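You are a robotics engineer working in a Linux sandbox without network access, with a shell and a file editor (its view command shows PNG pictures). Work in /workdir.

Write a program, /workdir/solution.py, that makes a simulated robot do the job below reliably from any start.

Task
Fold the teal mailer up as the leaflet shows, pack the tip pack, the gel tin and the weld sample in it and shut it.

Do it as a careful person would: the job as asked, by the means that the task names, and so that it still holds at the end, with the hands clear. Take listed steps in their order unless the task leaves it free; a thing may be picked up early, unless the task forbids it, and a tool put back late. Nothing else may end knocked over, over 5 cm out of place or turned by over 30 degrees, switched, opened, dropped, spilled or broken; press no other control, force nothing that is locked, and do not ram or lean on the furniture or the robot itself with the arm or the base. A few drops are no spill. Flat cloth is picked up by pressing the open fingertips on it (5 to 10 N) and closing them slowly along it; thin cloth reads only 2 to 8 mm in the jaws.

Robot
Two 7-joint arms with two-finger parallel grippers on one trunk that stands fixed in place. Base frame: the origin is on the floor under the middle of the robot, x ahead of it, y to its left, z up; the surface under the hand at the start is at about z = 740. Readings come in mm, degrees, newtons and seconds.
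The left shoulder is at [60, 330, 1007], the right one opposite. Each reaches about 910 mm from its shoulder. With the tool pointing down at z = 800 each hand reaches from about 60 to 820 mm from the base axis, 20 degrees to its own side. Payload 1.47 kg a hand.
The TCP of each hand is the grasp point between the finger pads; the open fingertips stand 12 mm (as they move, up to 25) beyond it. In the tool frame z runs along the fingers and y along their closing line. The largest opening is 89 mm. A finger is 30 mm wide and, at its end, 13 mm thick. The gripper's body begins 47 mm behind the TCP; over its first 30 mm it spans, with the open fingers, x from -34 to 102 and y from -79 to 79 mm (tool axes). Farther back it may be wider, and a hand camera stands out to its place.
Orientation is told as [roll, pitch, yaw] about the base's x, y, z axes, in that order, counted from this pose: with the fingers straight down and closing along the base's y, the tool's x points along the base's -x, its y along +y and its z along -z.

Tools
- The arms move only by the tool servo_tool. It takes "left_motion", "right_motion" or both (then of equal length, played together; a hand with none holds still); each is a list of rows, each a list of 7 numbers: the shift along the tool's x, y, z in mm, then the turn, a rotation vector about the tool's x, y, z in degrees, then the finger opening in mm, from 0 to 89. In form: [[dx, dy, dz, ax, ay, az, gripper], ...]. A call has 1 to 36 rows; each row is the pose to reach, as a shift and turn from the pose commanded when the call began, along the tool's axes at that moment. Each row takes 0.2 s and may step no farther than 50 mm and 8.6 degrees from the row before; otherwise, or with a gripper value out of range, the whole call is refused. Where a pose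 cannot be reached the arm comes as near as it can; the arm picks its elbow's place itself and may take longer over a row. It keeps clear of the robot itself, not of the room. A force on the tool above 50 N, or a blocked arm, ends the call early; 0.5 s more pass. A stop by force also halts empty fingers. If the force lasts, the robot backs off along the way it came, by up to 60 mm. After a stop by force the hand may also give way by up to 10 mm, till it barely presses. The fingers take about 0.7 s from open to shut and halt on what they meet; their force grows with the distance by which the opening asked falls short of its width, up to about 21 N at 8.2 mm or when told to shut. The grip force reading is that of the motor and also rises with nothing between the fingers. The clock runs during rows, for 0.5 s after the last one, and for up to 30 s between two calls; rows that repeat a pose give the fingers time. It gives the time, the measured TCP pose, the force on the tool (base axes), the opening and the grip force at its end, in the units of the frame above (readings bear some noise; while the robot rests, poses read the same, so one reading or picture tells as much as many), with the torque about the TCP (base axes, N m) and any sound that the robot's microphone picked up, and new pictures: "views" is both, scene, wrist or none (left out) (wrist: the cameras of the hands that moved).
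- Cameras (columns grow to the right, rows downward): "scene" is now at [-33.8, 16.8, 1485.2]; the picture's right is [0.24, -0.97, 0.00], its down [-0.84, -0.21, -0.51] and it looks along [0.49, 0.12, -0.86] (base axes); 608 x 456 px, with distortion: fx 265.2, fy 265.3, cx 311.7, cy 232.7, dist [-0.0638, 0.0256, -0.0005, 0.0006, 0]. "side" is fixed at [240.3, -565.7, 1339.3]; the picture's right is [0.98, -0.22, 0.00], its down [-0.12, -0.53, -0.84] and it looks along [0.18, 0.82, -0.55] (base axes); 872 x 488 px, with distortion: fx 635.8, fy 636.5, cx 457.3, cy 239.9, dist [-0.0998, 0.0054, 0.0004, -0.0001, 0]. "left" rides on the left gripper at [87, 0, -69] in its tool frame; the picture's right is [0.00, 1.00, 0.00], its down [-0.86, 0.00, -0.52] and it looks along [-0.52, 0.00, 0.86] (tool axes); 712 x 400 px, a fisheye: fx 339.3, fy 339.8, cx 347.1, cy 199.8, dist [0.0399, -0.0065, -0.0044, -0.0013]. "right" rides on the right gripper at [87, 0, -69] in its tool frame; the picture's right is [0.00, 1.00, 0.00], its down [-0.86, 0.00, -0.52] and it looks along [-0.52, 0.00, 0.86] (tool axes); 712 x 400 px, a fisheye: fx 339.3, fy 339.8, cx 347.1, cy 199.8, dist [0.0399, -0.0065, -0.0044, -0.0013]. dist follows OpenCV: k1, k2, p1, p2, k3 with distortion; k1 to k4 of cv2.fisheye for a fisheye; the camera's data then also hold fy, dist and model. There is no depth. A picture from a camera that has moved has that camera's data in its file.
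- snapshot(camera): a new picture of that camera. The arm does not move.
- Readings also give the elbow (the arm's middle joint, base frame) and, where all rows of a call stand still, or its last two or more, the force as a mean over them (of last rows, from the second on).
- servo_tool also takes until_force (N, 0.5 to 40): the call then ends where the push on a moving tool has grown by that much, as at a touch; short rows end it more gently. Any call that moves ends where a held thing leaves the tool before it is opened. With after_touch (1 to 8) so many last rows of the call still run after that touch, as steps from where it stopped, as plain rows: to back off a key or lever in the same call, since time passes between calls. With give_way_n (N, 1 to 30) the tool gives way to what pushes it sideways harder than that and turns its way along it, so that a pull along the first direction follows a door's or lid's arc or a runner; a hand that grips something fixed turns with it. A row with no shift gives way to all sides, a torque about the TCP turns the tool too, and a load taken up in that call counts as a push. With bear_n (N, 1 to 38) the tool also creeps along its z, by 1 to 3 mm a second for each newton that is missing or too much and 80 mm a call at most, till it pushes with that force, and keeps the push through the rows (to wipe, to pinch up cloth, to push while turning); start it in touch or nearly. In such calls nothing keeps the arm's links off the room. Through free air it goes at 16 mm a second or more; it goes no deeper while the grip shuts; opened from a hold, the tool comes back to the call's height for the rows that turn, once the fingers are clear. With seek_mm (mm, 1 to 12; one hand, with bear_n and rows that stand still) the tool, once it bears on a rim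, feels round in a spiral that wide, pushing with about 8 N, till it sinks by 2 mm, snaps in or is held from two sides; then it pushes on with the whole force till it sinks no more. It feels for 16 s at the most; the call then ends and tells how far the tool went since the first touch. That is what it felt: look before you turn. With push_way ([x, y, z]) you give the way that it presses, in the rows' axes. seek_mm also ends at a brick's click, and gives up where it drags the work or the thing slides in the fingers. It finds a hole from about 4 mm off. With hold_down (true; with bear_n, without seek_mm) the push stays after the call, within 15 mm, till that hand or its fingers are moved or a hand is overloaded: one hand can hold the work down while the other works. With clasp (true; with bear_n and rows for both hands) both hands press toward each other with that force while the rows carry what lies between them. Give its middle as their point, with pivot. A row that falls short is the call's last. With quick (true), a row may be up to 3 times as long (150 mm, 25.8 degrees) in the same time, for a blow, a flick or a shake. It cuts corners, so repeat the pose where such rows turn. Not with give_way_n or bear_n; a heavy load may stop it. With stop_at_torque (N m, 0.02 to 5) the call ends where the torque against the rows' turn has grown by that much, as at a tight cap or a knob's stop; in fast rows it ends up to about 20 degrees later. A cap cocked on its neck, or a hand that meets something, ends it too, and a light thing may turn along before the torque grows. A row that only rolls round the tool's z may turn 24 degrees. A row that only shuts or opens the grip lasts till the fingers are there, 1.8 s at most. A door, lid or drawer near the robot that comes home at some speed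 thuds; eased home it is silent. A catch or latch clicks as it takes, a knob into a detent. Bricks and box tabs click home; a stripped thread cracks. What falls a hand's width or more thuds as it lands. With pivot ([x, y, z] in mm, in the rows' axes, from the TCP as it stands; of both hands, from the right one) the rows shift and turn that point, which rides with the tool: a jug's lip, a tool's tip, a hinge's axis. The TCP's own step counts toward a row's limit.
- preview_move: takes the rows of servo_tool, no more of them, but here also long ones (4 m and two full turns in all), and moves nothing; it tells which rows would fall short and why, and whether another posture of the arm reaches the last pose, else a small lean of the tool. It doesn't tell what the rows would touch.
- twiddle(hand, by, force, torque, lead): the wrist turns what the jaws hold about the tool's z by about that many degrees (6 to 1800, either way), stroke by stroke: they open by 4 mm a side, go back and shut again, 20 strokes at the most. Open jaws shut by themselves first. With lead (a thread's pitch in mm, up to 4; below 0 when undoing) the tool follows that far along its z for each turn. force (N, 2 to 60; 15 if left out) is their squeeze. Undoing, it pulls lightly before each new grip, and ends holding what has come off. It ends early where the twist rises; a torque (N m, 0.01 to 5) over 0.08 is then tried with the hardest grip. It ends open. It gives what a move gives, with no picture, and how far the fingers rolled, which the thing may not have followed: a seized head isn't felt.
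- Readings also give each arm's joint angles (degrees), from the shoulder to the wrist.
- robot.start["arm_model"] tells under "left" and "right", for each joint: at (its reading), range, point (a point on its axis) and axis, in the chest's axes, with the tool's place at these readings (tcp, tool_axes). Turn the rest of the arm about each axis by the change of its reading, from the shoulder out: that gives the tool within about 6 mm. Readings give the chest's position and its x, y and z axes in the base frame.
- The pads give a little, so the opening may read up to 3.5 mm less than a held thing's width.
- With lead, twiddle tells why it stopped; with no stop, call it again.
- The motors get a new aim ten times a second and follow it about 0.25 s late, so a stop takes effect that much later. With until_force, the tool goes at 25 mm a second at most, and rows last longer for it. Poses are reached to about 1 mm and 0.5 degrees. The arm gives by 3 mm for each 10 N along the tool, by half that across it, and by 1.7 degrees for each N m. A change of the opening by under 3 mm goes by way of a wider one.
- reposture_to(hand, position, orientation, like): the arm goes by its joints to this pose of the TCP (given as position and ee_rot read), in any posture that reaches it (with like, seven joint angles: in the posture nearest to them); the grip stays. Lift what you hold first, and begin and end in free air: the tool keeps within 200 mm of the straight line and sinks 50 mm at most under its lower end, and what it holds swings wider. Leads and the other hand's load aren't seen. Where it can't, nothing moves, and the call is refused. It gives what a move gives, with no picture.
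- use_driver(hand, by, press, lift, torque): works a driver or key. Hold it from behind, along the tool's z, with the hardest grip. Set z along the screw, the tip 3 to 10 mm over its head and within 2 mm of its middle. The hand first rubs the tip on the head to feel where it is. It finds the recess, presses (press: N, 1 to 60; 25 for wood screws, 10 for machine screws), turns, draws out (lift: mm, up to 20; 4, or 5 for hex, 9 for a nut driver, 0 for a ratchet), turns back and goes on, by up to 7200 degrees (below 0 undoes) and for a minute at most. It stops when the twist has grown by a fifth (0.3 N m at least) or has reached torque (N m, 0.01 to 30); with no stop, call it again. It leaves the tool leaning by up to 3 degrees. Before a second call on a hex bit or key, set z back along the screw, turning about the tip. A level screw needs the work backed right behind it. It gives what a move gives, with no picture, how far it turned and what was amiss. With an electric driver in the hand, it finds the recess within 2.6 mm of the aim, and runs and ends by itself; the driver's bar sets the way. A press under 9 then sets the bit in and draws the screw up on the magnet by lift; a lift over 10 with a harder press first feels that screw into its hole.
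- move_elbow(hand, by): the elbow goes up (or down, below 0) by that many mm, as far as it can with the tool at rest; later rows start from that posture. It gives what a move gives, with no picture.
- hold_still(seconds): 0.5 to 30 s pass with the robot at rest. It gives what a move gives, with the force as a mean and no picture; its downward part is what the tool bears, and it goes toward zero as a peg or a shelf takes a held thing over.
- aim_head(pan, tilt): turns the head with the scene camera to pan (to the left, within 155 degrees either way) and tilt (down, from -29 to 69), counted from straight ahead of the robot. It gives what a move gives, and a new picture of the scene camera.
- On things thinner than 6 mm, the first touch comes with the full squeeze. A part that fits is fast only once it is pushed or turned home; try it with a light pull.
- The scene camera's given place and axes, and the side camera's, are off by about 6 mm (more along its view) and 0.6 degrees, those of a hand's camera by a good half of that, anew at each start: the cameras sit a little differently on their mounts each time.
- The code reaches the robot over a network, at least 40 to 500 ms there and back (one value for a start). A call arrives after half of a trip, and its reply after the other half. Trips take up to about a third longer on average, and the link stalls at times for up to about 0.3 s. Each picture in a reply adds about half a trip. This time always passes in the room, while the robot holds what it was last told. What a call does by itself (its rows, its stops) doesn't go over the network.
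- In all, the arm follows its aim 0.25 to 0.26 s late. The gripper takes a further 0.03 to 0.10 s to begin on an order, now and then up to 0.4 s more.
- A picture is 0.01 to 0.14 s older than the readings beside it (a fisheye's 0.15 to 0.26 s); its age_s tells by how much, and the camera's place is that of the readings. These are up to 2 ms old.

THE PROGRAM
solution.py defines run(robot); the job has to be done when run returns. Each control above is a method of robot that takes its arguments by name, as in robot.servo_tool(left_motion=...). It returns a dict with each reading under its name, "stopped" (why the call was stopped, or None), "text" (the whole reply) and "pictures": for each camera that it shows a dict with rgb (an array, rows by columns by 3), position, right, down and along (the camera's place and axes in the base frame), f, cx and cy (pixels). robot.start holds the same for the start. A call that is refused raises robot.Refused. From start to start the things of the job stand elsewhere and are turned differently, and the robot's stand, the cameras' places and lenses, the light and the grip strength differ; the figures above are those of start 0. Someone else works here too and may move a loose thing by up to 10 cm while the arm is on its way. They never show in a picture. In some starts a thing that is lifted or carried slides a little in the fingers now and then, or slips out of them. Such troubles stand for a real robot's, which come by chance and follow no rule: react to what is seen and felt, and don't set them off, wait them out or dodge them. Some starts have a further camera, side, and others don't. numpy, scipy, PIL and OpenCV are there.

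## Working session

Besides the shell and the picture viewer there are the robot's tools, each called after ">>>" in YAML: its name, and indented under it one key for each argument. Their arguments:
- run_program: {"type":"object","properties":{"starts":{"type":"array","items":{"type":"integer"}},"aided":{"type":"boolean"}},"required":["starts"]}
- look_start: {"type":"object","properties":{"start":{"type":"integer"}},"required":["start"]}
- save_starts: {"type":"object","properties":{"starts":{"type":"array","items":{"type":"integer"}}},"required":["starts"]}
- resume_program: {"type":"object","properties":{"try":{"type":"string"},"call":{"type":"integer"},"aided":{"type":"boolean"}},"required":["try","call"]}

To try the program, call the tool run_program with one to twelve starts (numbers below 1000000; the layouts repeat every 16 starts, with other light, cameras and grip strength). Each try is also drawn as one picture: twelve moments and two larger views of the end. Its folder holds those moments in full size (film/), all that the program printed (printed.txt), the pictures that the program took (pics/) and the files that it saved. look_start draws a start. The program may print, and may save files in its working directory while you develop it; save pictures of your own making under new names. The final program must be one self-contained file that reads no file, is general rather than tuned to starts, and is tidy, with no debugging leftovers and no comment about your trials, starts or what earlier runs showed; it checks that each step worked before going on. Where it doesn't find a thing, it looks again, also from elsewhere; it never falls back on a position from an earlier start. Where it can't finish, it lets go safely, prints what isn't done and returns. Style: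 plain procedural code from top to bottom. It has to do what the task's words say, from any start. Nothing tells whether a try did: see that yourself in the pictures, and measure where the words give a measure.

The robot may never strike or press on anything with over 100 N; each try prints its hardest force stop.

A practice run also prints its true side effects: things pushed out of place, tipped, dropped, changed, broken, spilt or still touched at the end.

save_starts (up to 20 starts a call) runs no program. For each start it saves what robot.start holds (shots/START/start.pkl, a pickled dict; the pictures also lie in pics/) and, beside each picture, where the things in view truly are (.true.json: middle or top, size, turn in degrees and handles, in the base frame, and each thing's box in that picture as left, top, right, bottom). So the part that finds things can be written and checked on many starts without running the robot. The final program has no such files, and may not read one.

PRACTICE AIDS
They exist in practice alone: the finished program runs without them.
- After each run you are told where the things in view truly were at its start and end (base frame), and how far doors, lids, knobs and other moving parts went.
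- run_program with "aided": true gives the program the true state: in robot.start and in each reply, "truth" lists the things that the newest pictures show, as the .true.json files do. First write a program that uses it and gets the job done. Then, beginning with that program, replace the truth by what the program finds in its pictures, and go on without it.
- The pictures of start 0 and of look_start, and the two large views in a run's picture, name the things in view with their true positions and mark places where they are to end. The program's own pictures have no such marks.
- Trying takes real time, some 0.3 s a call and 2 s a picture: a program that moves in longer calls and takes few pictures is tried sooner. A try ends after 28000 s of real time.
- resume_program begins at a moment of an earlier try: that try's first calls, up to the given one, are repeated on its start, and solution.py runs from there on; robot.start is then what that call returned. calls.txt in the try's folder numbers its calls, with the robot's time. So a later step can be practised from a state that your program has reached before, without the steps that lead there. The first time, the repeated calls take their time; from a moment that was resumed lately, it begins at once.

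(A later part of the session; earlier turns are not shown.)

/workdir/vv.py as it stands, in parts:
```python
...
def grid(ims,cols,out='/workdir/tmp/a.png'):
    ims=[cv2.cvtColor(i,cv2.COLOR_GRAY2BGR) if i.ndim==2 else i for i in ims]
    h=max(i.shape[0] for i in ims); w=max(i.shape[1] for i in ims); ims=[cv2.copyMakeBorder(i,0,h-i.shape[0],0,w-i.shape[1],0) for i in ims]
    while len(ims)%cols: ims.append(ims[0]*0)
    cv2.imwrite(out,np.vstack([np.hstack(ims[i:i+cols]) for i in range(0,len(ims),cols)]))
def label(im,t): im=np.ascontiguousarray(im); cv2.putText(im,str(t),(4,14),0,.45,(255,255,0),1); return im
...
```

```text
truly, parts that move: teal mailer tuck flap turns from 90 (shut) to 0 (open) degrees: -0 at the start, -0 to 24.4 on the way, 9.1 at the end; teal mailer lid turns from 90 (shut) to 0 (open) degrees: -0 at the start, -0.3 to 46.4 on the way, 28.5 at the end; teal mailer right lid wing turns from 90 (shut) to 0 (open) degrees: 0 at the start, -15.7 to 0.4 on the way, -3.3 at the end; teal mailer back wall turns from 90 (shut) to 0 (open) degrees: -0 at the start, -0.3 to 51.2 on the way, 7.5 at the end; teal mailer right back ear turns from 90 (shut) to 0 (open) degrees: 0 at the start, 0 to 2.4 on the way, 1.4 at the end; teal mailer left lid wing turns from 90 (shut) to 0 (open) degrees: 0 at the start, 0 to 0.1 on the way, 0.1 at the end; teal mailer left back ear turns from 90 (shut) to 0 (open) degrees: 0 at the start, 0 to 0.9 on the way, 0.9 at the end; teal mailer right outer wall turns from 90 (shut) to 0 (open) degrees: -0 at the start, -0.1 to 2 on the way, 0.7 at the end
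Trouble with folding the back wall: the mailer has moved.
Trouble with folding the back wall: the mailer has moved.
Trouble with folding the back wall: the right hand cannot reach its place.
Trouble with folding the back wall: something is under the holding hand.
Trouble with folding the back wall: the right hand cannot reach its place.
Not done: folding the back wall, and whatever comes after it.

start 171: the program ran to its end; ended at 1236 s after 728 calls; force stops 0; side effects: none; picture: runs/076_start171/film.png
truly, at the start (base frame, mm): teal mailer middle [367.0, 165.0, 741.0], turned -90.0 degrees; tip pack middle [251.0, -191.0, 748.0], turned -174.0 degrees; teal mailer inside top [371.0, 165.0, 743.0], turned -90.0 degrees; gel tin middle [353.0, -122.0, 749.0], turned 15.0 degrees; weld sample middle [273.0, -77.0, 749.0], turned -141.0 degrees; teal mailer right inner wall middle [367.0, -21.0, 741.0], turned to -0.0 degrees (shut 90.0, open 0.0); teal mailer back wall middle [447.0, 165.0, 741.0], turned to -0.0 degrees (shut 90.0, open 0.0); teal mailer right wall top middle [367.0, 10.0, 741.0], turned to -0.0 degrees (shut 90.0, open 0.0); teal mailer left back ear middle [445.0, 278.0, 741.0], turned to 0.0 degrees (shut 90.0, open 0.0); teal mailer left outer wall middle [366.0, 287.0, 741.0], turned to -0.0 degrees (shut 90.0, open 0.0); teal mailer right back ear middle [446.0, 53.0, 741.0], turned to 0.0 degrees (shut 90.0, open 0.0); teal mailer lid middle [526.0, 166.0, 741.0], turned to -0.0 degrees (shut 90.0, open 0.0); teal mailer left lid wing middle [526.0, 269.0, 741.0], turned to 0.0 degrees (shut 90.0, open 0.0); teal mailer right outer wall middle [367.0, 42.0, 741.0], turned to -0.0 degrees (shut 90.0, open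 0.0); teal mailer left wall top middle [366.0, 320.0, 741.0], turned to -0.0 degrees (shut 90.0, open 0.0); teal mailer front wall middle [286.0, 165.0, 741.0], turned to 0.0 degrees (shut 90.0, open 0.0)
truly, at the end (base frame, mm): teal mailer middle [366.0, 225.0, 741.0], turned -114.0 degrees; tip pack middle [387.0, 264.0, 751.0], turned 155.0 degrees; teal mailer inside top [370.0, 224.0, 743.0], turned -114.0 degrees; gel tin middle [351.0, 187.0, 752.0], turned 66.0 degrees; weld sample middle [366.0, 226.0, 752.0], turned -24.0 degrees; practice torch middle [366.0, 620.0, 801.0], turned -90.0 degrees; teal mailer left wall top middle [402.0, 308.0, 800.0], turned to 74.4 degrees (shut 90.0, open 0.0); teal mailer left front ear middle [374.0, 321.0, 771.0], turned to 89.5 degrees (shut 90.0, open 0.0); teal mailer left outer wall middle [404.0, 311.0, 771.0], turned to 89.7 degrees (shut 90.0, open 0.0); teal mailer left lid wing middle [400.0, 300.0, 776.0], turned to 90.6 degrees (shut 90.0, open 0.0); teal mailer left inner wall middle [401.0, 304.0, 773.0], turned to 104.6 degrees (shut 90.0, open 0.0); teal mailer left back ear middle [428.0, 296.0, 769.0], turned to 89.5 degrees (shut 90.0, open 0.0); teal mailer lid middle [366.0, 225.0, 797.0], turned to 91.3 degrees (shut 90.0, open 0.0); teal mailer front wall middle [317.0, 247.0, 770.0], turned to 85.1 degrees (shut 90.0, open 0.0); teal mailer tuck flap middle [321.0, 245.0, 769.0], turned to 88.1 degrees (shut 90.0, open 0.0); teal mailer back wall middle [413.0, 205.0, 771.0], turned to 91.3 degrees (shut 90.0, open 0.0)
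truly, parts that move: teal mailer right inner wall turns from 90 (shut) to 0 (open) degrees: -0 at the start, -5.1 to 117.9 on the way, 97.2 at the end; teal mailer back wall turns from 90 (shut) to 0 (open) degrees: -0 at the start, -0 to 145.6 on the way, 91.3 at the end; teal mailer right wall top turns from 90 (shut) to 0 (open) degrees: -0 at the start, -0.6 to 89.6 on the way, 82 at the end; teal mailer left back ear turns from 90 (shut) to 0 (open) degrees: 0 at the start, -21.3 to 143.4 on the way, 89.5 at the end; teal mailer left outer wall turns from 90 (shut) to 0 (open) degrees: -0 at the start, -0.1 to 90.5 on the way, 89.7 at the end; teal mailer right back ear turns from 90 (shut) to 0 (open) degrees: 0 at the start, -21.3 to 146 on the way, 89.5 at the end; teal mailer lid turns from 90 (shut) to 0 (open) degrees: -0 at the start, -3.8 to 91.3 on the way, 91.3 at the end; teal mailer left lid wing turns from 90 (shut) to 0 (open) degrees: 0 at the start, 0 to 161 on the way, 90.6 at the end
The mailer is folded, packed and shut.
```

View /workdir/runs/076_start167/film.png

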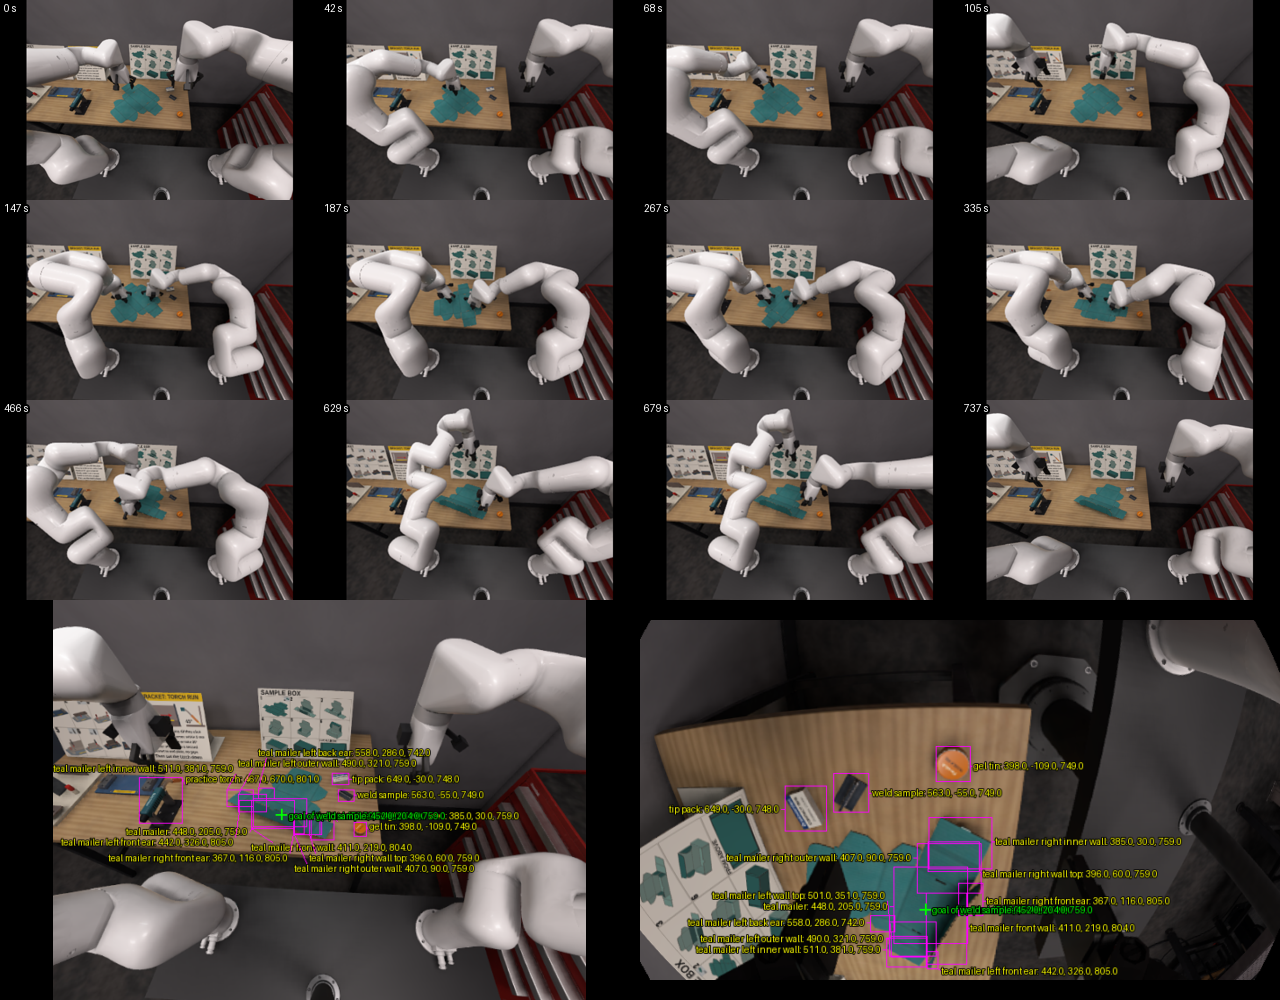

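View /workdir/runs/076_start170/film.png

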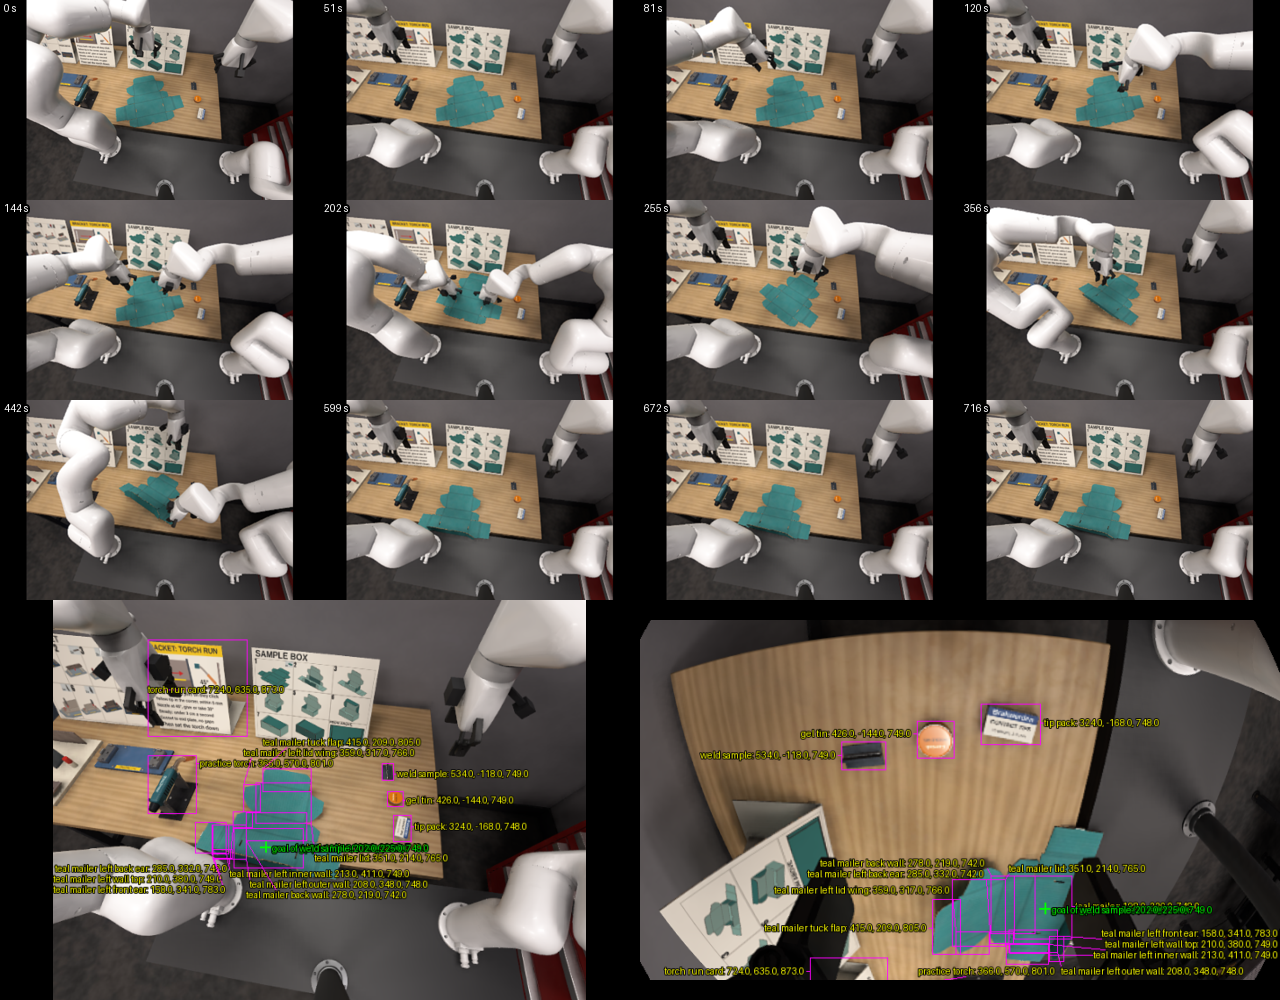

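```bash
cd /workdir; ls runs/076_start167 runs/076_start167/film; ls runs/076_start167/pics | tail -70 | tr '\n' ' '; echo; sed -n '250,330p' runs/076_start167/calls.txt | cut -c1-220; sed -n '/^def look(/,/^# ---/p' src/*.py; sed -n '/^def locate(/,/^def look(/p' src/*.py
```

```text
runs/076_start167:
calls.txt
film
film.png
pics
printed.txt
solution.py

runs/076_start167/film:
00_0s.png
01_42s.png
02_68s.png
03_105s.png
04_147s.png
05_187s.png
06_267s.png
07_335s.png
08_466s.png
09_629s.png
10_679s.png
11_737s.png
127_right.json 127_right.png 142_left.json 142_left.png 143_right.json 143_right.png 158_left.json 158_left.png 159_right.json 159_right.png 175_left.json 175_left.png 176_right.json 176_right.png 196_left.json 196_left.png 197_right.json 197_right.png 222_left.json 222_left.png 223_right.json 223_right.png 238_left.json 238_left.png 239_right.json 239_right.png 254_left.json 254_left.png 255_right.json 255_right.png 286_left.json 286_left.png 287_right.json 287_right.png 303_left.json 303_left.png 304_right.json 304_right.png 311_left.json 311_left.png 312_right.json 312_right.png 326_left.json 326_left.png 327_right.json 327_right.png 350_scene.json 350_scene.png 351_left.json 351_left.png 352_right.json 352_right.png 371_scene.json 371_scene.png 372_left.json 372_left.png 373_right.json 373_right.png 390_scene.json 390_scene.png 391_left.json 391_left.png 392_right.json 392_right.png 409_scene.json 409_scene.png 410_left.json 410_left.png 411_right.json 411_right.png 
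250 436.9 s snapshot
251 440.9 s servo_tool
252 443.7 s reposture_to
253 444.8 s servo_tool
254 446.8 s servo_tool
255 450.6 s reposture_to
256 451.7 s servo_tool
257 453.1 s servo_tool
258 456.3 s reposture_to
259 457.9 s servo_tool
260 459.4 s servo_tool
261 463.3 s reposture_to
262 465.8 s servo_tool
263 466.9 s hold_still
264 467.0 s snapshot
265 467.1 s snapshot
266 470.2 s servo_tool
267 473.3 s servo_tool
268 474.5 s servo_tool
269 475.7 s servo_tool
270 477.0 s servo_tool
271 478.0 s hold_still
272 478.1 s snapshot
273 478.2 s snapshot
274 480.9 s servo_tool
275 483.9 s servo_tool
276 484.7 s servo_tool
277 485.4 s servo_tool
278 489.0 s hold_still
279 489.8 s servo_tool
280 490.5 s servo_tool
281 494.1 s hold_still
282 497.6 s servo_tool
283 498.8 s servo_tool
284 501.9 s servo_tool
285 503.0 s hold_still
286 503.1 s snapshot
287 503.2 s snapshot
288 507.2 s servo_tool
289 510.3 s reposture_to
290 511.5 s servo_tool
291 513.6 s servo_tool
292 517.3 s reposture_to
293 518.5 s servo_tool
294 519.8 s servo_tool
295 521.9 s reposture_to
296 523.6 s servo_tool
297 525.1 s servo_tool
298 528.8 s servo_tool
299 530.0 s servo_tool
300 531.3 s servo_tool
301 532.9 s servo_tool
302 536.0 s reposture_to
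303 537.1 s servo_tool
304 538.7 s servo_tool
305 540.4 s reposture_to
306 541.6 s servo_tool
307 542.6 s hold_still
308 542.7 s snapshot
309 542.8 s snapshot
310 543.0 s snapshot
311 569.6 s servo_tool
312 571.6 s reposture_to
313 573.3 s servo_tool
314 574.9 s servo_tool
315 578.6 s servo_tool
316 580.0 s servo_tool
317 581.9 s servo_tool
318 583.3 s servo_tool
319 584.8 s servo_tool
320 587.9 s reposture_to
321 589.1 s servo_tool
322 590.6 s servo_tool
323 592.4 s reposture_to
324 593.6 s servo_tool
325 594.6 s hold_still
326 594.7 s snapshot
327 594.8 s snapshot
328 595.0 s snapshot
329 619.5 s servo_tool
330 621.6 s reposture_to
def look(*folds):
    """Measure the mailer's pose and the given folds with both hands' cameras."""
    before = to_base((0, 0, 0))
    locate(take_views(*HANDS), folds)
    require(np.linalg.norm(to_box(before)) < 35, 'the mailer has moved')


def look_afresh():
    """Measure the pose and all folds that can still move, with all cameras."""
    views = take_views('scene', *HANDS)
    folds = ['back wall', 'base', 'front wall', 'lid', 'tuck flap']
    for hand in HANDS:
        folds += [f'{hand} lid wing']
        if hand not in now['locked']:
            folds += [f'{hand} {name}' for name in ('outer wall', 'inner wall', 'front ear', 'back ear')]
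    locate(views, tuple(folds), 0)


# ---------------------------------------------------------------- arms
def locate(views, folds=(), doubt=0.06):
    """Update the mailer's pose and the given folds. If they fit badly, it is searched for round about."""
    state = fit(views, now['mailer'], folds)
    if mismatch(views, state) > doubt:
        elsewhere = fit(views, search_pose(views, now['mailer'], 110, 35), folds)
        state = max(state, elsewhere, key=lambda option: agreement(views, option))
    require(mismatch(views, state) < 0.35, 'the mailer does not look as it should')
    now['mailer'] = state


def look(*folds):
```

```bash
cd /workdir && ls runs/076_start170/pics | grep png | tail -45 | tr '\n' ' '; echo; sed -n '185,290p' runs/076_start170/calls.txt | awk '{printf "%s:%s:%s ", $1,$2,substr($4,1,5)}'; echo; cat runs/076_start170/pics/$(ls runs/076_start170/pics | grep json | tail -1); echo; cat src/b_vision.py; sed -n 1,200p src/a_model.py
```

```text
040_left.png 046_left.png 056_right.png 062_right.png 068_right.png 075_scene.png 085_left.png 086_right.png 112_left.png 113_right.png 139_left.png 140_right.png 161_left.png 162_right.png 178_left.png 179_right.png 210_left.png 211_right.png 227_left.png 228_right.png 237_left.png 238_right.png 253_left.png 254_right.png 269_left.png 270_right.png 277_left.png 278_right.png 300_left.png 301_right.png 312_scene.png 313_left.png 314_right.png 325_left.png 326_right.png 337_left.png 338_right.png 355_scene.png 356_left.png 357_right.png 366_left.png 367_right.png 380_scene.png 381_left.png 382_right.png 
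185:345.2:repos 186:346.6:servo 187:348.3:servo 188:352.3:repos 189:354.3:servo 190:356.1:servo 191:360.2:repos 192:362.3:servo 193:363.7:hold_ 194:364.0:snaps 195:364.5:snaps 196:368.0:servo 197:371.4:servo 198:372.8:servo 199:373.8:servo 200:374.8:servo 201:375.9:servo 202:377.2:hold_ 203:377.5:snaps 204:378.0:snaps 205:381.1:servo 206:384.5:servo 207:385.5:servo 208:386.5:servo 209:387.5:servo 210:388.5:servo 211:392.3:hold_ 212:393.3:servo 213:397.1:hold_ 214:399.9:servo 215:401.3:servo 216:404.3:servo 217:405.5:hold_ 218:405.8:snaps 219:406.6:snaps 220:410.7:servo 221:414.6:repos 222:416.1:servo 223:418.6:servo 224:422.4:repos 225:423.9:servo 226:425.5:servo 227:427.7:repos 228:429.5:servo 229:431.3:servo 230:434.2:repos 231:436.5:servo 232:437.9:hold_ 233:438.2:snaps 234:438.7:snaps 235:441.4:servo 236:444.8:servo 237:446.2:servo 238:447.7:servo 239:449.2:hold_ 240:449.5:snaps 241:450.0:snaps 242:454.0:servo 243:456.6:servo 244:457.6:servo 245:461.1:servo 246:462.5:servo 247:464.2:servo 248:467.5:servo 249:468.5:servo 250:469.5:servo 251:470.6:servo 252:471.6:servo 253:472.6:servo 254:476.4:hold_ 255:477.4:servo 256:478.5:servo 257:482.3:hold_ 258:484.7:servo 259:486.7:servo 260:488.9:servo 261:490.3:hold_ 262:490.7:snaps 263:491.2:snaps 264:497.0:servo 265:498.6:servo 266:500.5:servo 267:502.9:repos 268:504.3:servo 269:505.9:servo 270:507.8:repos 271:509.2:servo 272:510.5:hold_ 273:510.8:snaps 274:511.3:snaps 275:511.8:snaps 276:538.1:servo 277:541.5:servo 278:543.7:servo 279:545.6:servo 280:548.6:repos 281:550.7:servo 282:552.0:hold_ 283:552.3:snaps 284:552.8:snaps 285:558.1:servo 286:561.6:servo 287:562.8:servo 288:563.9:servo 289:565.4:servo 290:566.5:servo 
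{"position": [400.4, -285.6, 1149.7], "right": [-1.0, -0.0006, 0.0005], "down": [-0.0003, 0.8574, 0.5146], "along": [-0.0007, 0.5146, -0.8574], "f": 339.3, "cx": 347.1, "cy": 199.8, "fy": 339.8, "dist": [0.0399, -0.0065, -0.0044, -0.0013], "model": "fisheye", "age_s": 0.206}
# ---------------------------------------------------------------- pictures

POSE = ('x', 'y', 'yaw')


def view_of(camera, picture):
    """A picture with its maps. `teal` is +1 on the mailer, -1 on wood and cut edges and 0 on greys.

    In `filled` the thin cut edges within the mailer are painted over; `lines` shows just those.
    """
    rgb = cv2.GaussianBlur(np.float32(picture['rgb']), (0, 0), 0.8)
    red, green, blue = np.moveaxis(rgb, -1, 0)
    hue = (green - red) / (green + red + 16)
    wood = min(np.percentile(hue[red >= np.percentile(red, 70)], 30), -0.06)
    orange = (blue < 0.33 * green) & (red > 60)
    teal = np.float32(np.clip(hue / 0.12 - 0.3, 0, 1) - np.clip(2.5 * hue / wood - 1, 0, 1) * ~orange)
    disc = cv2.getStructuringElement(cv2.MORPH_ELLIPSE, (11, 11))
    filled = cv2.morphologyEx(teal, cv2.MORPH_CLOSE, disc)
    lines = np.clip(cv2.dilate(teal, disc), 0, 1) * np.clip(filled - teal - 0.4, 0, 1) * (filled > -0.3)
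    return dict(picture, camera=camera, smooth=rgb, tint=green - red, hue=hue, teal=teal, filled=filled,
                lines=cv2.GaussianBlur(lines, (0, 0), 2))


def camera_frame(view, change=0.):
    """The camera's place and axes, corrected for how it sits on its mount."""
    mount = now['mount'][view['camera']] + change
    axes = np.column_stack([view['right'], view['down'], view['along']])
    return view['position'] + axes @ mount[:3], axes @ Rotation.from_rotvec(mount[3:], degrees=True).as_matrix()


def project(view, points, change=0.):
    """Pixels of base-frame points; those outside the lens's field land off the picture."""
    eye, axes = camera_frame(view, change)
    x, y, z = np.moveaxis((points - eye) @ axes, -1, 0)
    k = view['dist']
    radius = np.hypot(x, y) + 1e-9
    off_axis = np.minimum(np.arctan2(radius, z), 1.35)
    if view['model'] == 'fisheye':
        scale = off_axis * np.polyval([k[3], k[2], k[1], k[0], 1], off_axis ** 2) / radius
        a, b = x * scale, y * scale
    else:
        x, y = np.array([x, y]) * np.tan(off_axis) / radius
        r2 = x * x + y * y
        scale = np.polyval([k[4], k[1], k[0], 1], r2)
        a = x * scale + 2 * k[2] * x * y + k[3] * (r2 + 2 * x * x)
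        b = y * scale + 2 * k[3] * x * y + k[2] * (r2 + 2 * y * y)
    return np.stack([view['f'] * a + view['cx'], view['fy'] * b + view['cy']], -1)


def sample(image, pixels):
    return cv2.remap(image, np.float32(pixels), None, cv2.INTER_LINEAR)


def seen_edges(view, edges):
    """The edges of the faces that the camera sees: their places, pixels and outward normals in the picture."""
    places, outward, normals = edges
    facing = np.sign(np.sum((view['position'] - places) * normals, -1, keepdims=True))
    places = places + normals * facing * CARD / 2
    pixels, beyond, along = project(view, np.array([places, places + outward, places + np.cross(outward, normals)]))
    across = (along - pixels)[..., ::-1] * [1, -1]
    across *= np.sign(np.sum(across * (beyond - pixels), -1, keepdims=True))
    return places, pixels, across / (np.linalg.norm(across, axis=-1, keepdims=True) + 1e-9)


def in_sight(view, frames, places):
    """Which of the places no panel hides from the camera."""
    axes, origins = frames
    eye, points = (view['position'] - origins)[:, None] @ axes, (places - origins[:, None]) @ axes
    crosses = (eye[..., 2] * points[..., 2] < 0) & (abs(points[..., 2]) > CARD)
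    panel, place = np.nonzero(crosses)
    eye, points = eye[panel, 0], points[panel, place]
    u, v, _ = np.clip(eye + (points - eye) * eye[:, 2:] / (eye[:, 2:] - points[:, 2:]) + 300.5, 0, 599).astype(int).T
    return ~np.isin(np.arange(len(places)), place[PANEL_MAP[v, u] == panel])


def silhouette(view, frames):
    """Where the mailer would cover the picture."""
    covered, pixels = np.zeros(view['teal'].shape, np.uint8), project(view, folded_edges(frames)[0])
    for number in range(len(PANELS)):
        cv2.fillPoly(covered, [np.int32(pixels[EDGE_OWNER == number] * 4)], 1, shift=2)
    return covered


def agreement(views, state):
    """In pixels: the teal less the wood under the silhouette, and the brown lines along the cut edges in sight."""
    frames, total = panel_frames(state), 0.
    places, outward, normals = folded_edges(frames, EDGE_CUT)
    for view in views:
        ends = project(view, places + np.multiply.outer([-2.5, 0, 2.5], np.cross(outward, normals)))
        lines = sample(view['lines'], ends).mean(0) * np.linalg.norm(ends[2] - ends[0], axis=1).clip(0, 15)
        seen = (lines > 0.5) & (np.sum((view['position'] - places) * outward, 1) > 0)
        total += np.sum(view['filled'][silhouette(view, frames) > 0] - 0.15)
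        total += 12 * lines[seen][in_sight(view, frames, places[seen])].sum()
    return total


def mismatch(views, state):
    """The share of the mailer in the views that the state gets plainly wrong."""
    wrong = right = 0
    for view in views:
        covered = silhouette(view, panel_frames(state))
        near, far = (cv2.dilate(covered, np.ones((size, size))) > 0 for size in (9, 31))
        wrong += np.sum(view['filled'][cv2.erode(covered, np.ones((5, 5))) > 0] < -0.5)
        wrong += np.sum(view['filled'][far & ~near] > 0.7)
        right += np.sum(view['filled'][covered > 0] > 0.5)
    return (wrong + 50) / (right + 50)


def nearest_edges(view, frames, reach):
    """The samples in sight that have the teal's edge within reach: numbers, places, misses in pixels and normals."""
    places, pixels, across = seen_edges(view, folded_edges(frames))
    steps = np.arange(-reach - 3., reach + 4)
    lines = pixels[:, None] + steps[:, None] * across[:, None]
    teal, tint = sample(view['teal'], lines), sample(view['tint'], lines)
    drop = tint[:, :-1] - tint[:, 1:]
    in_picture = sample(np.ones_like(view['teal']), lines[:, 5:]) == 1
    is_edge = ((teal[:, :-5] > 0.5) & (teal[:, 5:] < 0.2) & in_picture
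               & (drop[:, 2:-2] >= drop[:, 1:-3]) & (drop[:, 2:-2] > drop[:, 3:-1]))
    found = np.flatnonzero(is_edge.any(1) & in_sight(view, frames, places))
    window = np.argmin(np.where(is_edge[found], abs(steps[2:-3] + 0.5), 99), 1)[:, None] + np.arange(5)
    weights = np.maximum(drop[found[:, None], window], 1e-3)
    return found, places[found], np.sum(weights * (steps[window] + 0.5), 1) / weights.sum(1), across[found]


def refine(views, state, loose, reaches=(10, 7, 5, 3, 3), cameras=()):
    """Fit the state, and the mount errors of the given cameras, to the edges seen.

    The values named in `loose` follow the pictures readily; the others keep close to what they were.
    """
    names = list(state)
    values = np.concatenate([list(state.values()), *(now['mount'][camera] for camera in cameras)])
    prior = np.r_[values[:len(names)], np.zeros(6 * len(cameras))]
    stiffness = np.array([0.3 if name in loose else 10 if name == 'base' else 1.5 for name in names]
                         + [0.5, 0.5, 0.5, 4, 4, 4] * len(cameras))
    for reach in reaches:
        frames = panel_frames(state)
        motions = np.array([folded_edges(panel_frames({**state, name: state[name] + 1}))[0] for name in names])
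        motions -= folded_edges(frames)[0]
        slopes, misses = [], []
        for view in views:
            found, places, miss, across = nearest_edges(view, frames, reach)
            moved = [*project(view, places + motions[:, found])]
            for camera in cameras:
                moved += [project(view, places, change * (camera == view['camera'])) for change in np.eye(6)]
            slopes.append(np.sum((moved - project(view, places)) * across, -1).T)
            misses.append(miss)
        slopes, misses, step = np.vstack(slopes), np.concatenate(misses), np.zeros(len(values))
        for _ in range(8):
            weighted = slopes.T / (1 + (4 * (misses - slopes @ step) / reach) ** 2)
            step = np.linalg.solve(weighted @ slopes + np.diag(stiffness ** 2),
                                   weighted @ misses + stiffness ** 2 * (prior - values))
        values = values + step
        state = dict(zip(names, values))
        now['mount'].update(zip(cameras, values[len(names):].reshape(-1, 6)))
    return state


def search_pose(views, state, span, spin):
    """The pose within span mm and spin degrees of the state's at which its outline fits best."""
    places, outward, _ = folded_edges(panel_frames(state), slice(None, None, 4))
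    middle = np.array([state['x'], state['y'], 0])
    grid = np.arange(-span, span + 1., 10)
    shifts = np.stack(np.meshgrid(grid, grid, [0]), -1).reshape(-1, 1, 3)
    best = (-np.inf, state)
    for angle in np.arange(-spin, spin + 1., 5):
        inner, outer = ((places + d * outward - middle) @ turn(UP, angle).T + middle + shifts for d in (-9, 9))
        score = 0
        for view in views:
            inside, outside = (sample(view['teal'], project(view, points)) for points in (inner, outer))
            score = score + np.sum(np.clip(inside, 0, 1) * np.clip(-outside, 0, 1) + np.clip(inside, -1, 0), 1)
        dx, dy, _ = shifts[score.argmax(), 0]
        if score.max() > best[0]:
            best = (score.max(), dict(state, x=state['x'] + dx, y=state['y'] + dy, yaw=wrap(state['yaw'] + angle)))
    return best[1]


def search_fold(views, state, fold):
    """The angle of one fold that the views bear out best. Where they tell little, it stays as it is."""
    angles = np.arange(-24 * ('ear' in fold), 40 if fold == 'base' else 121, 2.)
    return max([state[fold], *angles],
               key=lambda angle: agreement(views, {**state, fold: angle}) - 200 * min(abs(angle - state[fold]) / 20, 1))


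def fit(views, state, folds):
    state = refine(views, state, POSE + folds)
    for fold in folds:
        state[fold] = search_fold(views, state, fold)
    return refine(views, state, POSE + folds, (7, 5, 3, 3))


def locate(views, folds=(), doubt=0.06):
    """Update the mailer's pose and the given folds. If they fit badly, it is searched for round about."""
    state = fit(views, now['mailer'], folds)
    if mismatch(views, state) > doubt:
        elsewhere = fit(views, search_pose(views, now['mailer'], 110, 35), folds)
        state = max(state, elsewhere, key=lambda option: agreement(views, option))
    require(mismatch(views, state) < 0.35, 'the mailer does not look as it should')
    now['mailer'] = state


def look(*folds):
    """Measure the mailer's pose and the given folds with both hands' cameras."""
    before = to_base((0, 0, 0))
    locate(take_views(*HANDS), folds)
    require(np.linalg.norm(to_box(before)) < 35, 'the mailer has moved')


def look_afresh():
    """Measure the pose and all folds that can still move, with all cameras."""
    views = take_views('scene', *HANDS)
    folds = ['back wall', 'base', 'front wall', 'lid', 'tuck flap']
    for hand in HANDS:
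        folds += [f'{hand} lid wing']
        if hand not in now['locked']:
            folds += [f'{hand} {name}' for name in ('outer wall', 'inner wall', 'front ear', 'back ear')]
    locate(views, tuple(folds), 0)


"""Fold the teal mailer, pack the tip pack, the gel tin and the weld sample into it and shut it.

Lengths are in mm and angles in degrees. The mailer's frame stands on the bench under the middle
of the base panel: u runs to its right, v from the front wall toward the lid, z up.
"""
import re
from collections import namedtuple
from contextlib import suppress

import cv2
import numpy as np
from scipy.optimize import least_squares
from scipy.spatial.transform import Rotation

UP = np.array([0., 0., 1.])
FRONT = np.array([0., -1., 0.])
HANDS = ('left', 'right')
SIDE = {'left': -1, 'right': 1}
OTHER = {'left': 'right', 'right': 'left'}
CARD = 2.7

# What the program knows at the moment: the last reply, the commanded pose of each hand
# (TCP, axes, opening), the mailer's pose and fold angles, and the cameras' mount errors.
now = {}


class Failed(Exception):
    """A step that cannot be finished."""


class OutOfReach(Failed):
    """A move that the arm could not follow to its end."""


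def require(good, trouble):
    if not good:
        raise Failed(trouble)


# ---------------------------------------------------------------- geometry

def turn(axis, angle):
    x, y, z = np.asarray(axis, float) / np.linalg.norm(axis)
    cross = np.array([[0, -z, y], [z, 0, -x], [-y, x, 0]])
    return np.eye(3) + np.sin(np.radians(angle)) * cross + (1 - np.cos(np.radians(angle))) * cross @ cross


def wrap(angle):
    return (angle + 180) % 360 - 180


def bearing(vector):
    return np.degrees(np.arctan2(vector[1], vector[0]))


def polar(hinge, flat, angle, radius):
    """The point at this radius from a hinge, raised by the angle from the direction `flat`."""
    a = np.radians(angle)
    return np.asarray(hinge, float) + radius * (np.cos(a) * np.asarray(flat, float) + np.sin(a) * UP)


def mirrored(half):
    return half + [(-u, v) for u, v in half[::-1] if u]


def blank_panels():
    """name: (parent, direction away from the hinge, hinge's distance, outline), parents first.

    The base has a hinge too: the lid's weight can tip it up about the back crease.
    """
    panels = {
        'base': (None, (0, -1, 0), -51.5, mirrored([(93.2, -51.5), (93.2, 51.5)])),
        'front wall': ('base', (0, -1, 0), 51.5,
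                       mirrored([(90, -51.5), (90, -109.5), (10, -109.5), (7, -102.5), (0, -99.5)])),
        'back wall': ('base', (0, 1, 0), 51.5, mirrored([(90, 51.5), (90, 109.4)])),
        'lid': ('back wall', (0, 1, 0), 109.4, mirrored([(82, 109.4), (82, 209)])),
        'tuck flap': ('lid', (0, 1, 0), 209, mirrored([(78, 209), (78, 242), (73, 255), (60, 260)]))}
    ear = np.array([(90, 55), (138, 55), (138, 92), (112, 106), (90, 107)])
    for side, s in SIDE.items():
        for name, parent, hinge, outline in (
                ('front ear', 'front wall', 90, ear * [1, -1]),
                ('back ear', 'back wall', 90, ear),
                ('outer wall', 'base', 93.2, [(93.2, -52), (151, -52), (151, 52), (93.2, 52)]),
                ('wall top', f'{side} outer wall', 151, [(151, -50), (158, -50), (158, 50), (151, 50)]),
                ('inner wall', f'{side} wall top', 158, [(158, -48.5), (215, -45.5), (215, 45.5), (158, 48.5)]),
                ('lid wing', 'lid', 82, [(82, 110), (100, 117), (113, 129), (131.5, 153), (131.5, 185), (82, 202)])):
            panels[f'{side} {name}'] = (parent, (s, 0, 0), hinge, np.array(outline) * [s, 1])
    return panels


PANELS = blank_panels()


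def edge_samples(spacing=5.):
    """Points along all panels' edges in the flat blank: panel number, place, outward direction."""
    owner, places, outward = [], [], []
    for number, (_, _, _, outline) in enumerate(PANELS.values()):
        corners = np.column_stack([outline, np.zeros(len(outline))])
        sense = np.sign(cv2.contourArea(np.float32(outline), True))
        for a, b in zip(corners, np.roll(corners, -1, 0)):
            length = np.linalg.norm(b - a)
            for t in np.arange(spacing / 2, length - 1, spacing):
                owner.append(number)
                places.append(a + (b - a) * t / length)
                outward.append(sense * np.cross(b - a, UP) / length)
    return np.array(owner), np.array(places), np.array(outward)


def panel_map():
    """The flat blank as a picture of panel numbers, one pixel to the mm, with its origin at (300, 300)."""
    picture = np.full((600, 600), 255, np.uint8)
    for number, (_, _, _, outline) in enumerate(PANELS.values()):
        cv2.fillPoly(picture, [np.int32(np.round(outline)) + 300], number)
    return picture


EDGE_OWNER, EDGE_PLACE, EDGE_OUT = edge_samples()
PANEL_MAP = panel_map()
EDGE_CUT = PANEL_MAP[tuple(np.int32(EDGE_PLACE + 2 * EDGE_OUT + 300.5).T[1::-1])] == 255


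def panel_frames(state):
    """For each panel, the axes and origin that take it from the flat blank to the base frame."""
    frames = {None: (turn(UP, state['yaw']), np.array([state['x'], state['y'], now['bench'] + CARD / 2]))}
    for name, (parent, away, hinge, _) in PANELS.items():
        axes, origin = frames[parent]
        fold, pivot = turn((away[1], -away[0], 0), state[name]), np.array(away) * hinge
        frames[name] = (axes @ fold, origin + axes @ (pivot - fold @ pivot))
    return [np.array(part[1:]) for part in zip(*frames.values())]


def on_panel(name, u, v):
    """Where a place of the flat blank now is, in the mailer's frame."""
    axes, origin = (part[list(PANELS).index(name)] for part in panel_frames(now['mailer']))
    return to_box(origin + axes @ [u, v, 0])


def folded_edges(frames, samples=slice(None)):
    """The edge samples in the base frame: places, outward directions and their panels' normals."""
    axes, origins = (part[EDGE_OWNER[samples]] for part in frames)
    return (np.einsum('nij,nj->ni', axes, EDGE_PLACE[samples]) + origins,
            np.einsum('nij,nj->ni', axes, EDGE_OUT[samples]), axes[:, :, 2])
```

```bash
cd /workdir && cat > tmp/g1.py <<'E'
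exec(open('/workdir/vv.py').read())
d='runs/076_start170/pics/'
n=['227_left','228_right','253_left','254_right','269_left','270_right','277_left','278_right','300_left','301_right']
grid([label(cv2.imread(d+k+'.png'),k) for k in n],2)
E
python3 tmp/g1.py
```

```text
(no output)
```

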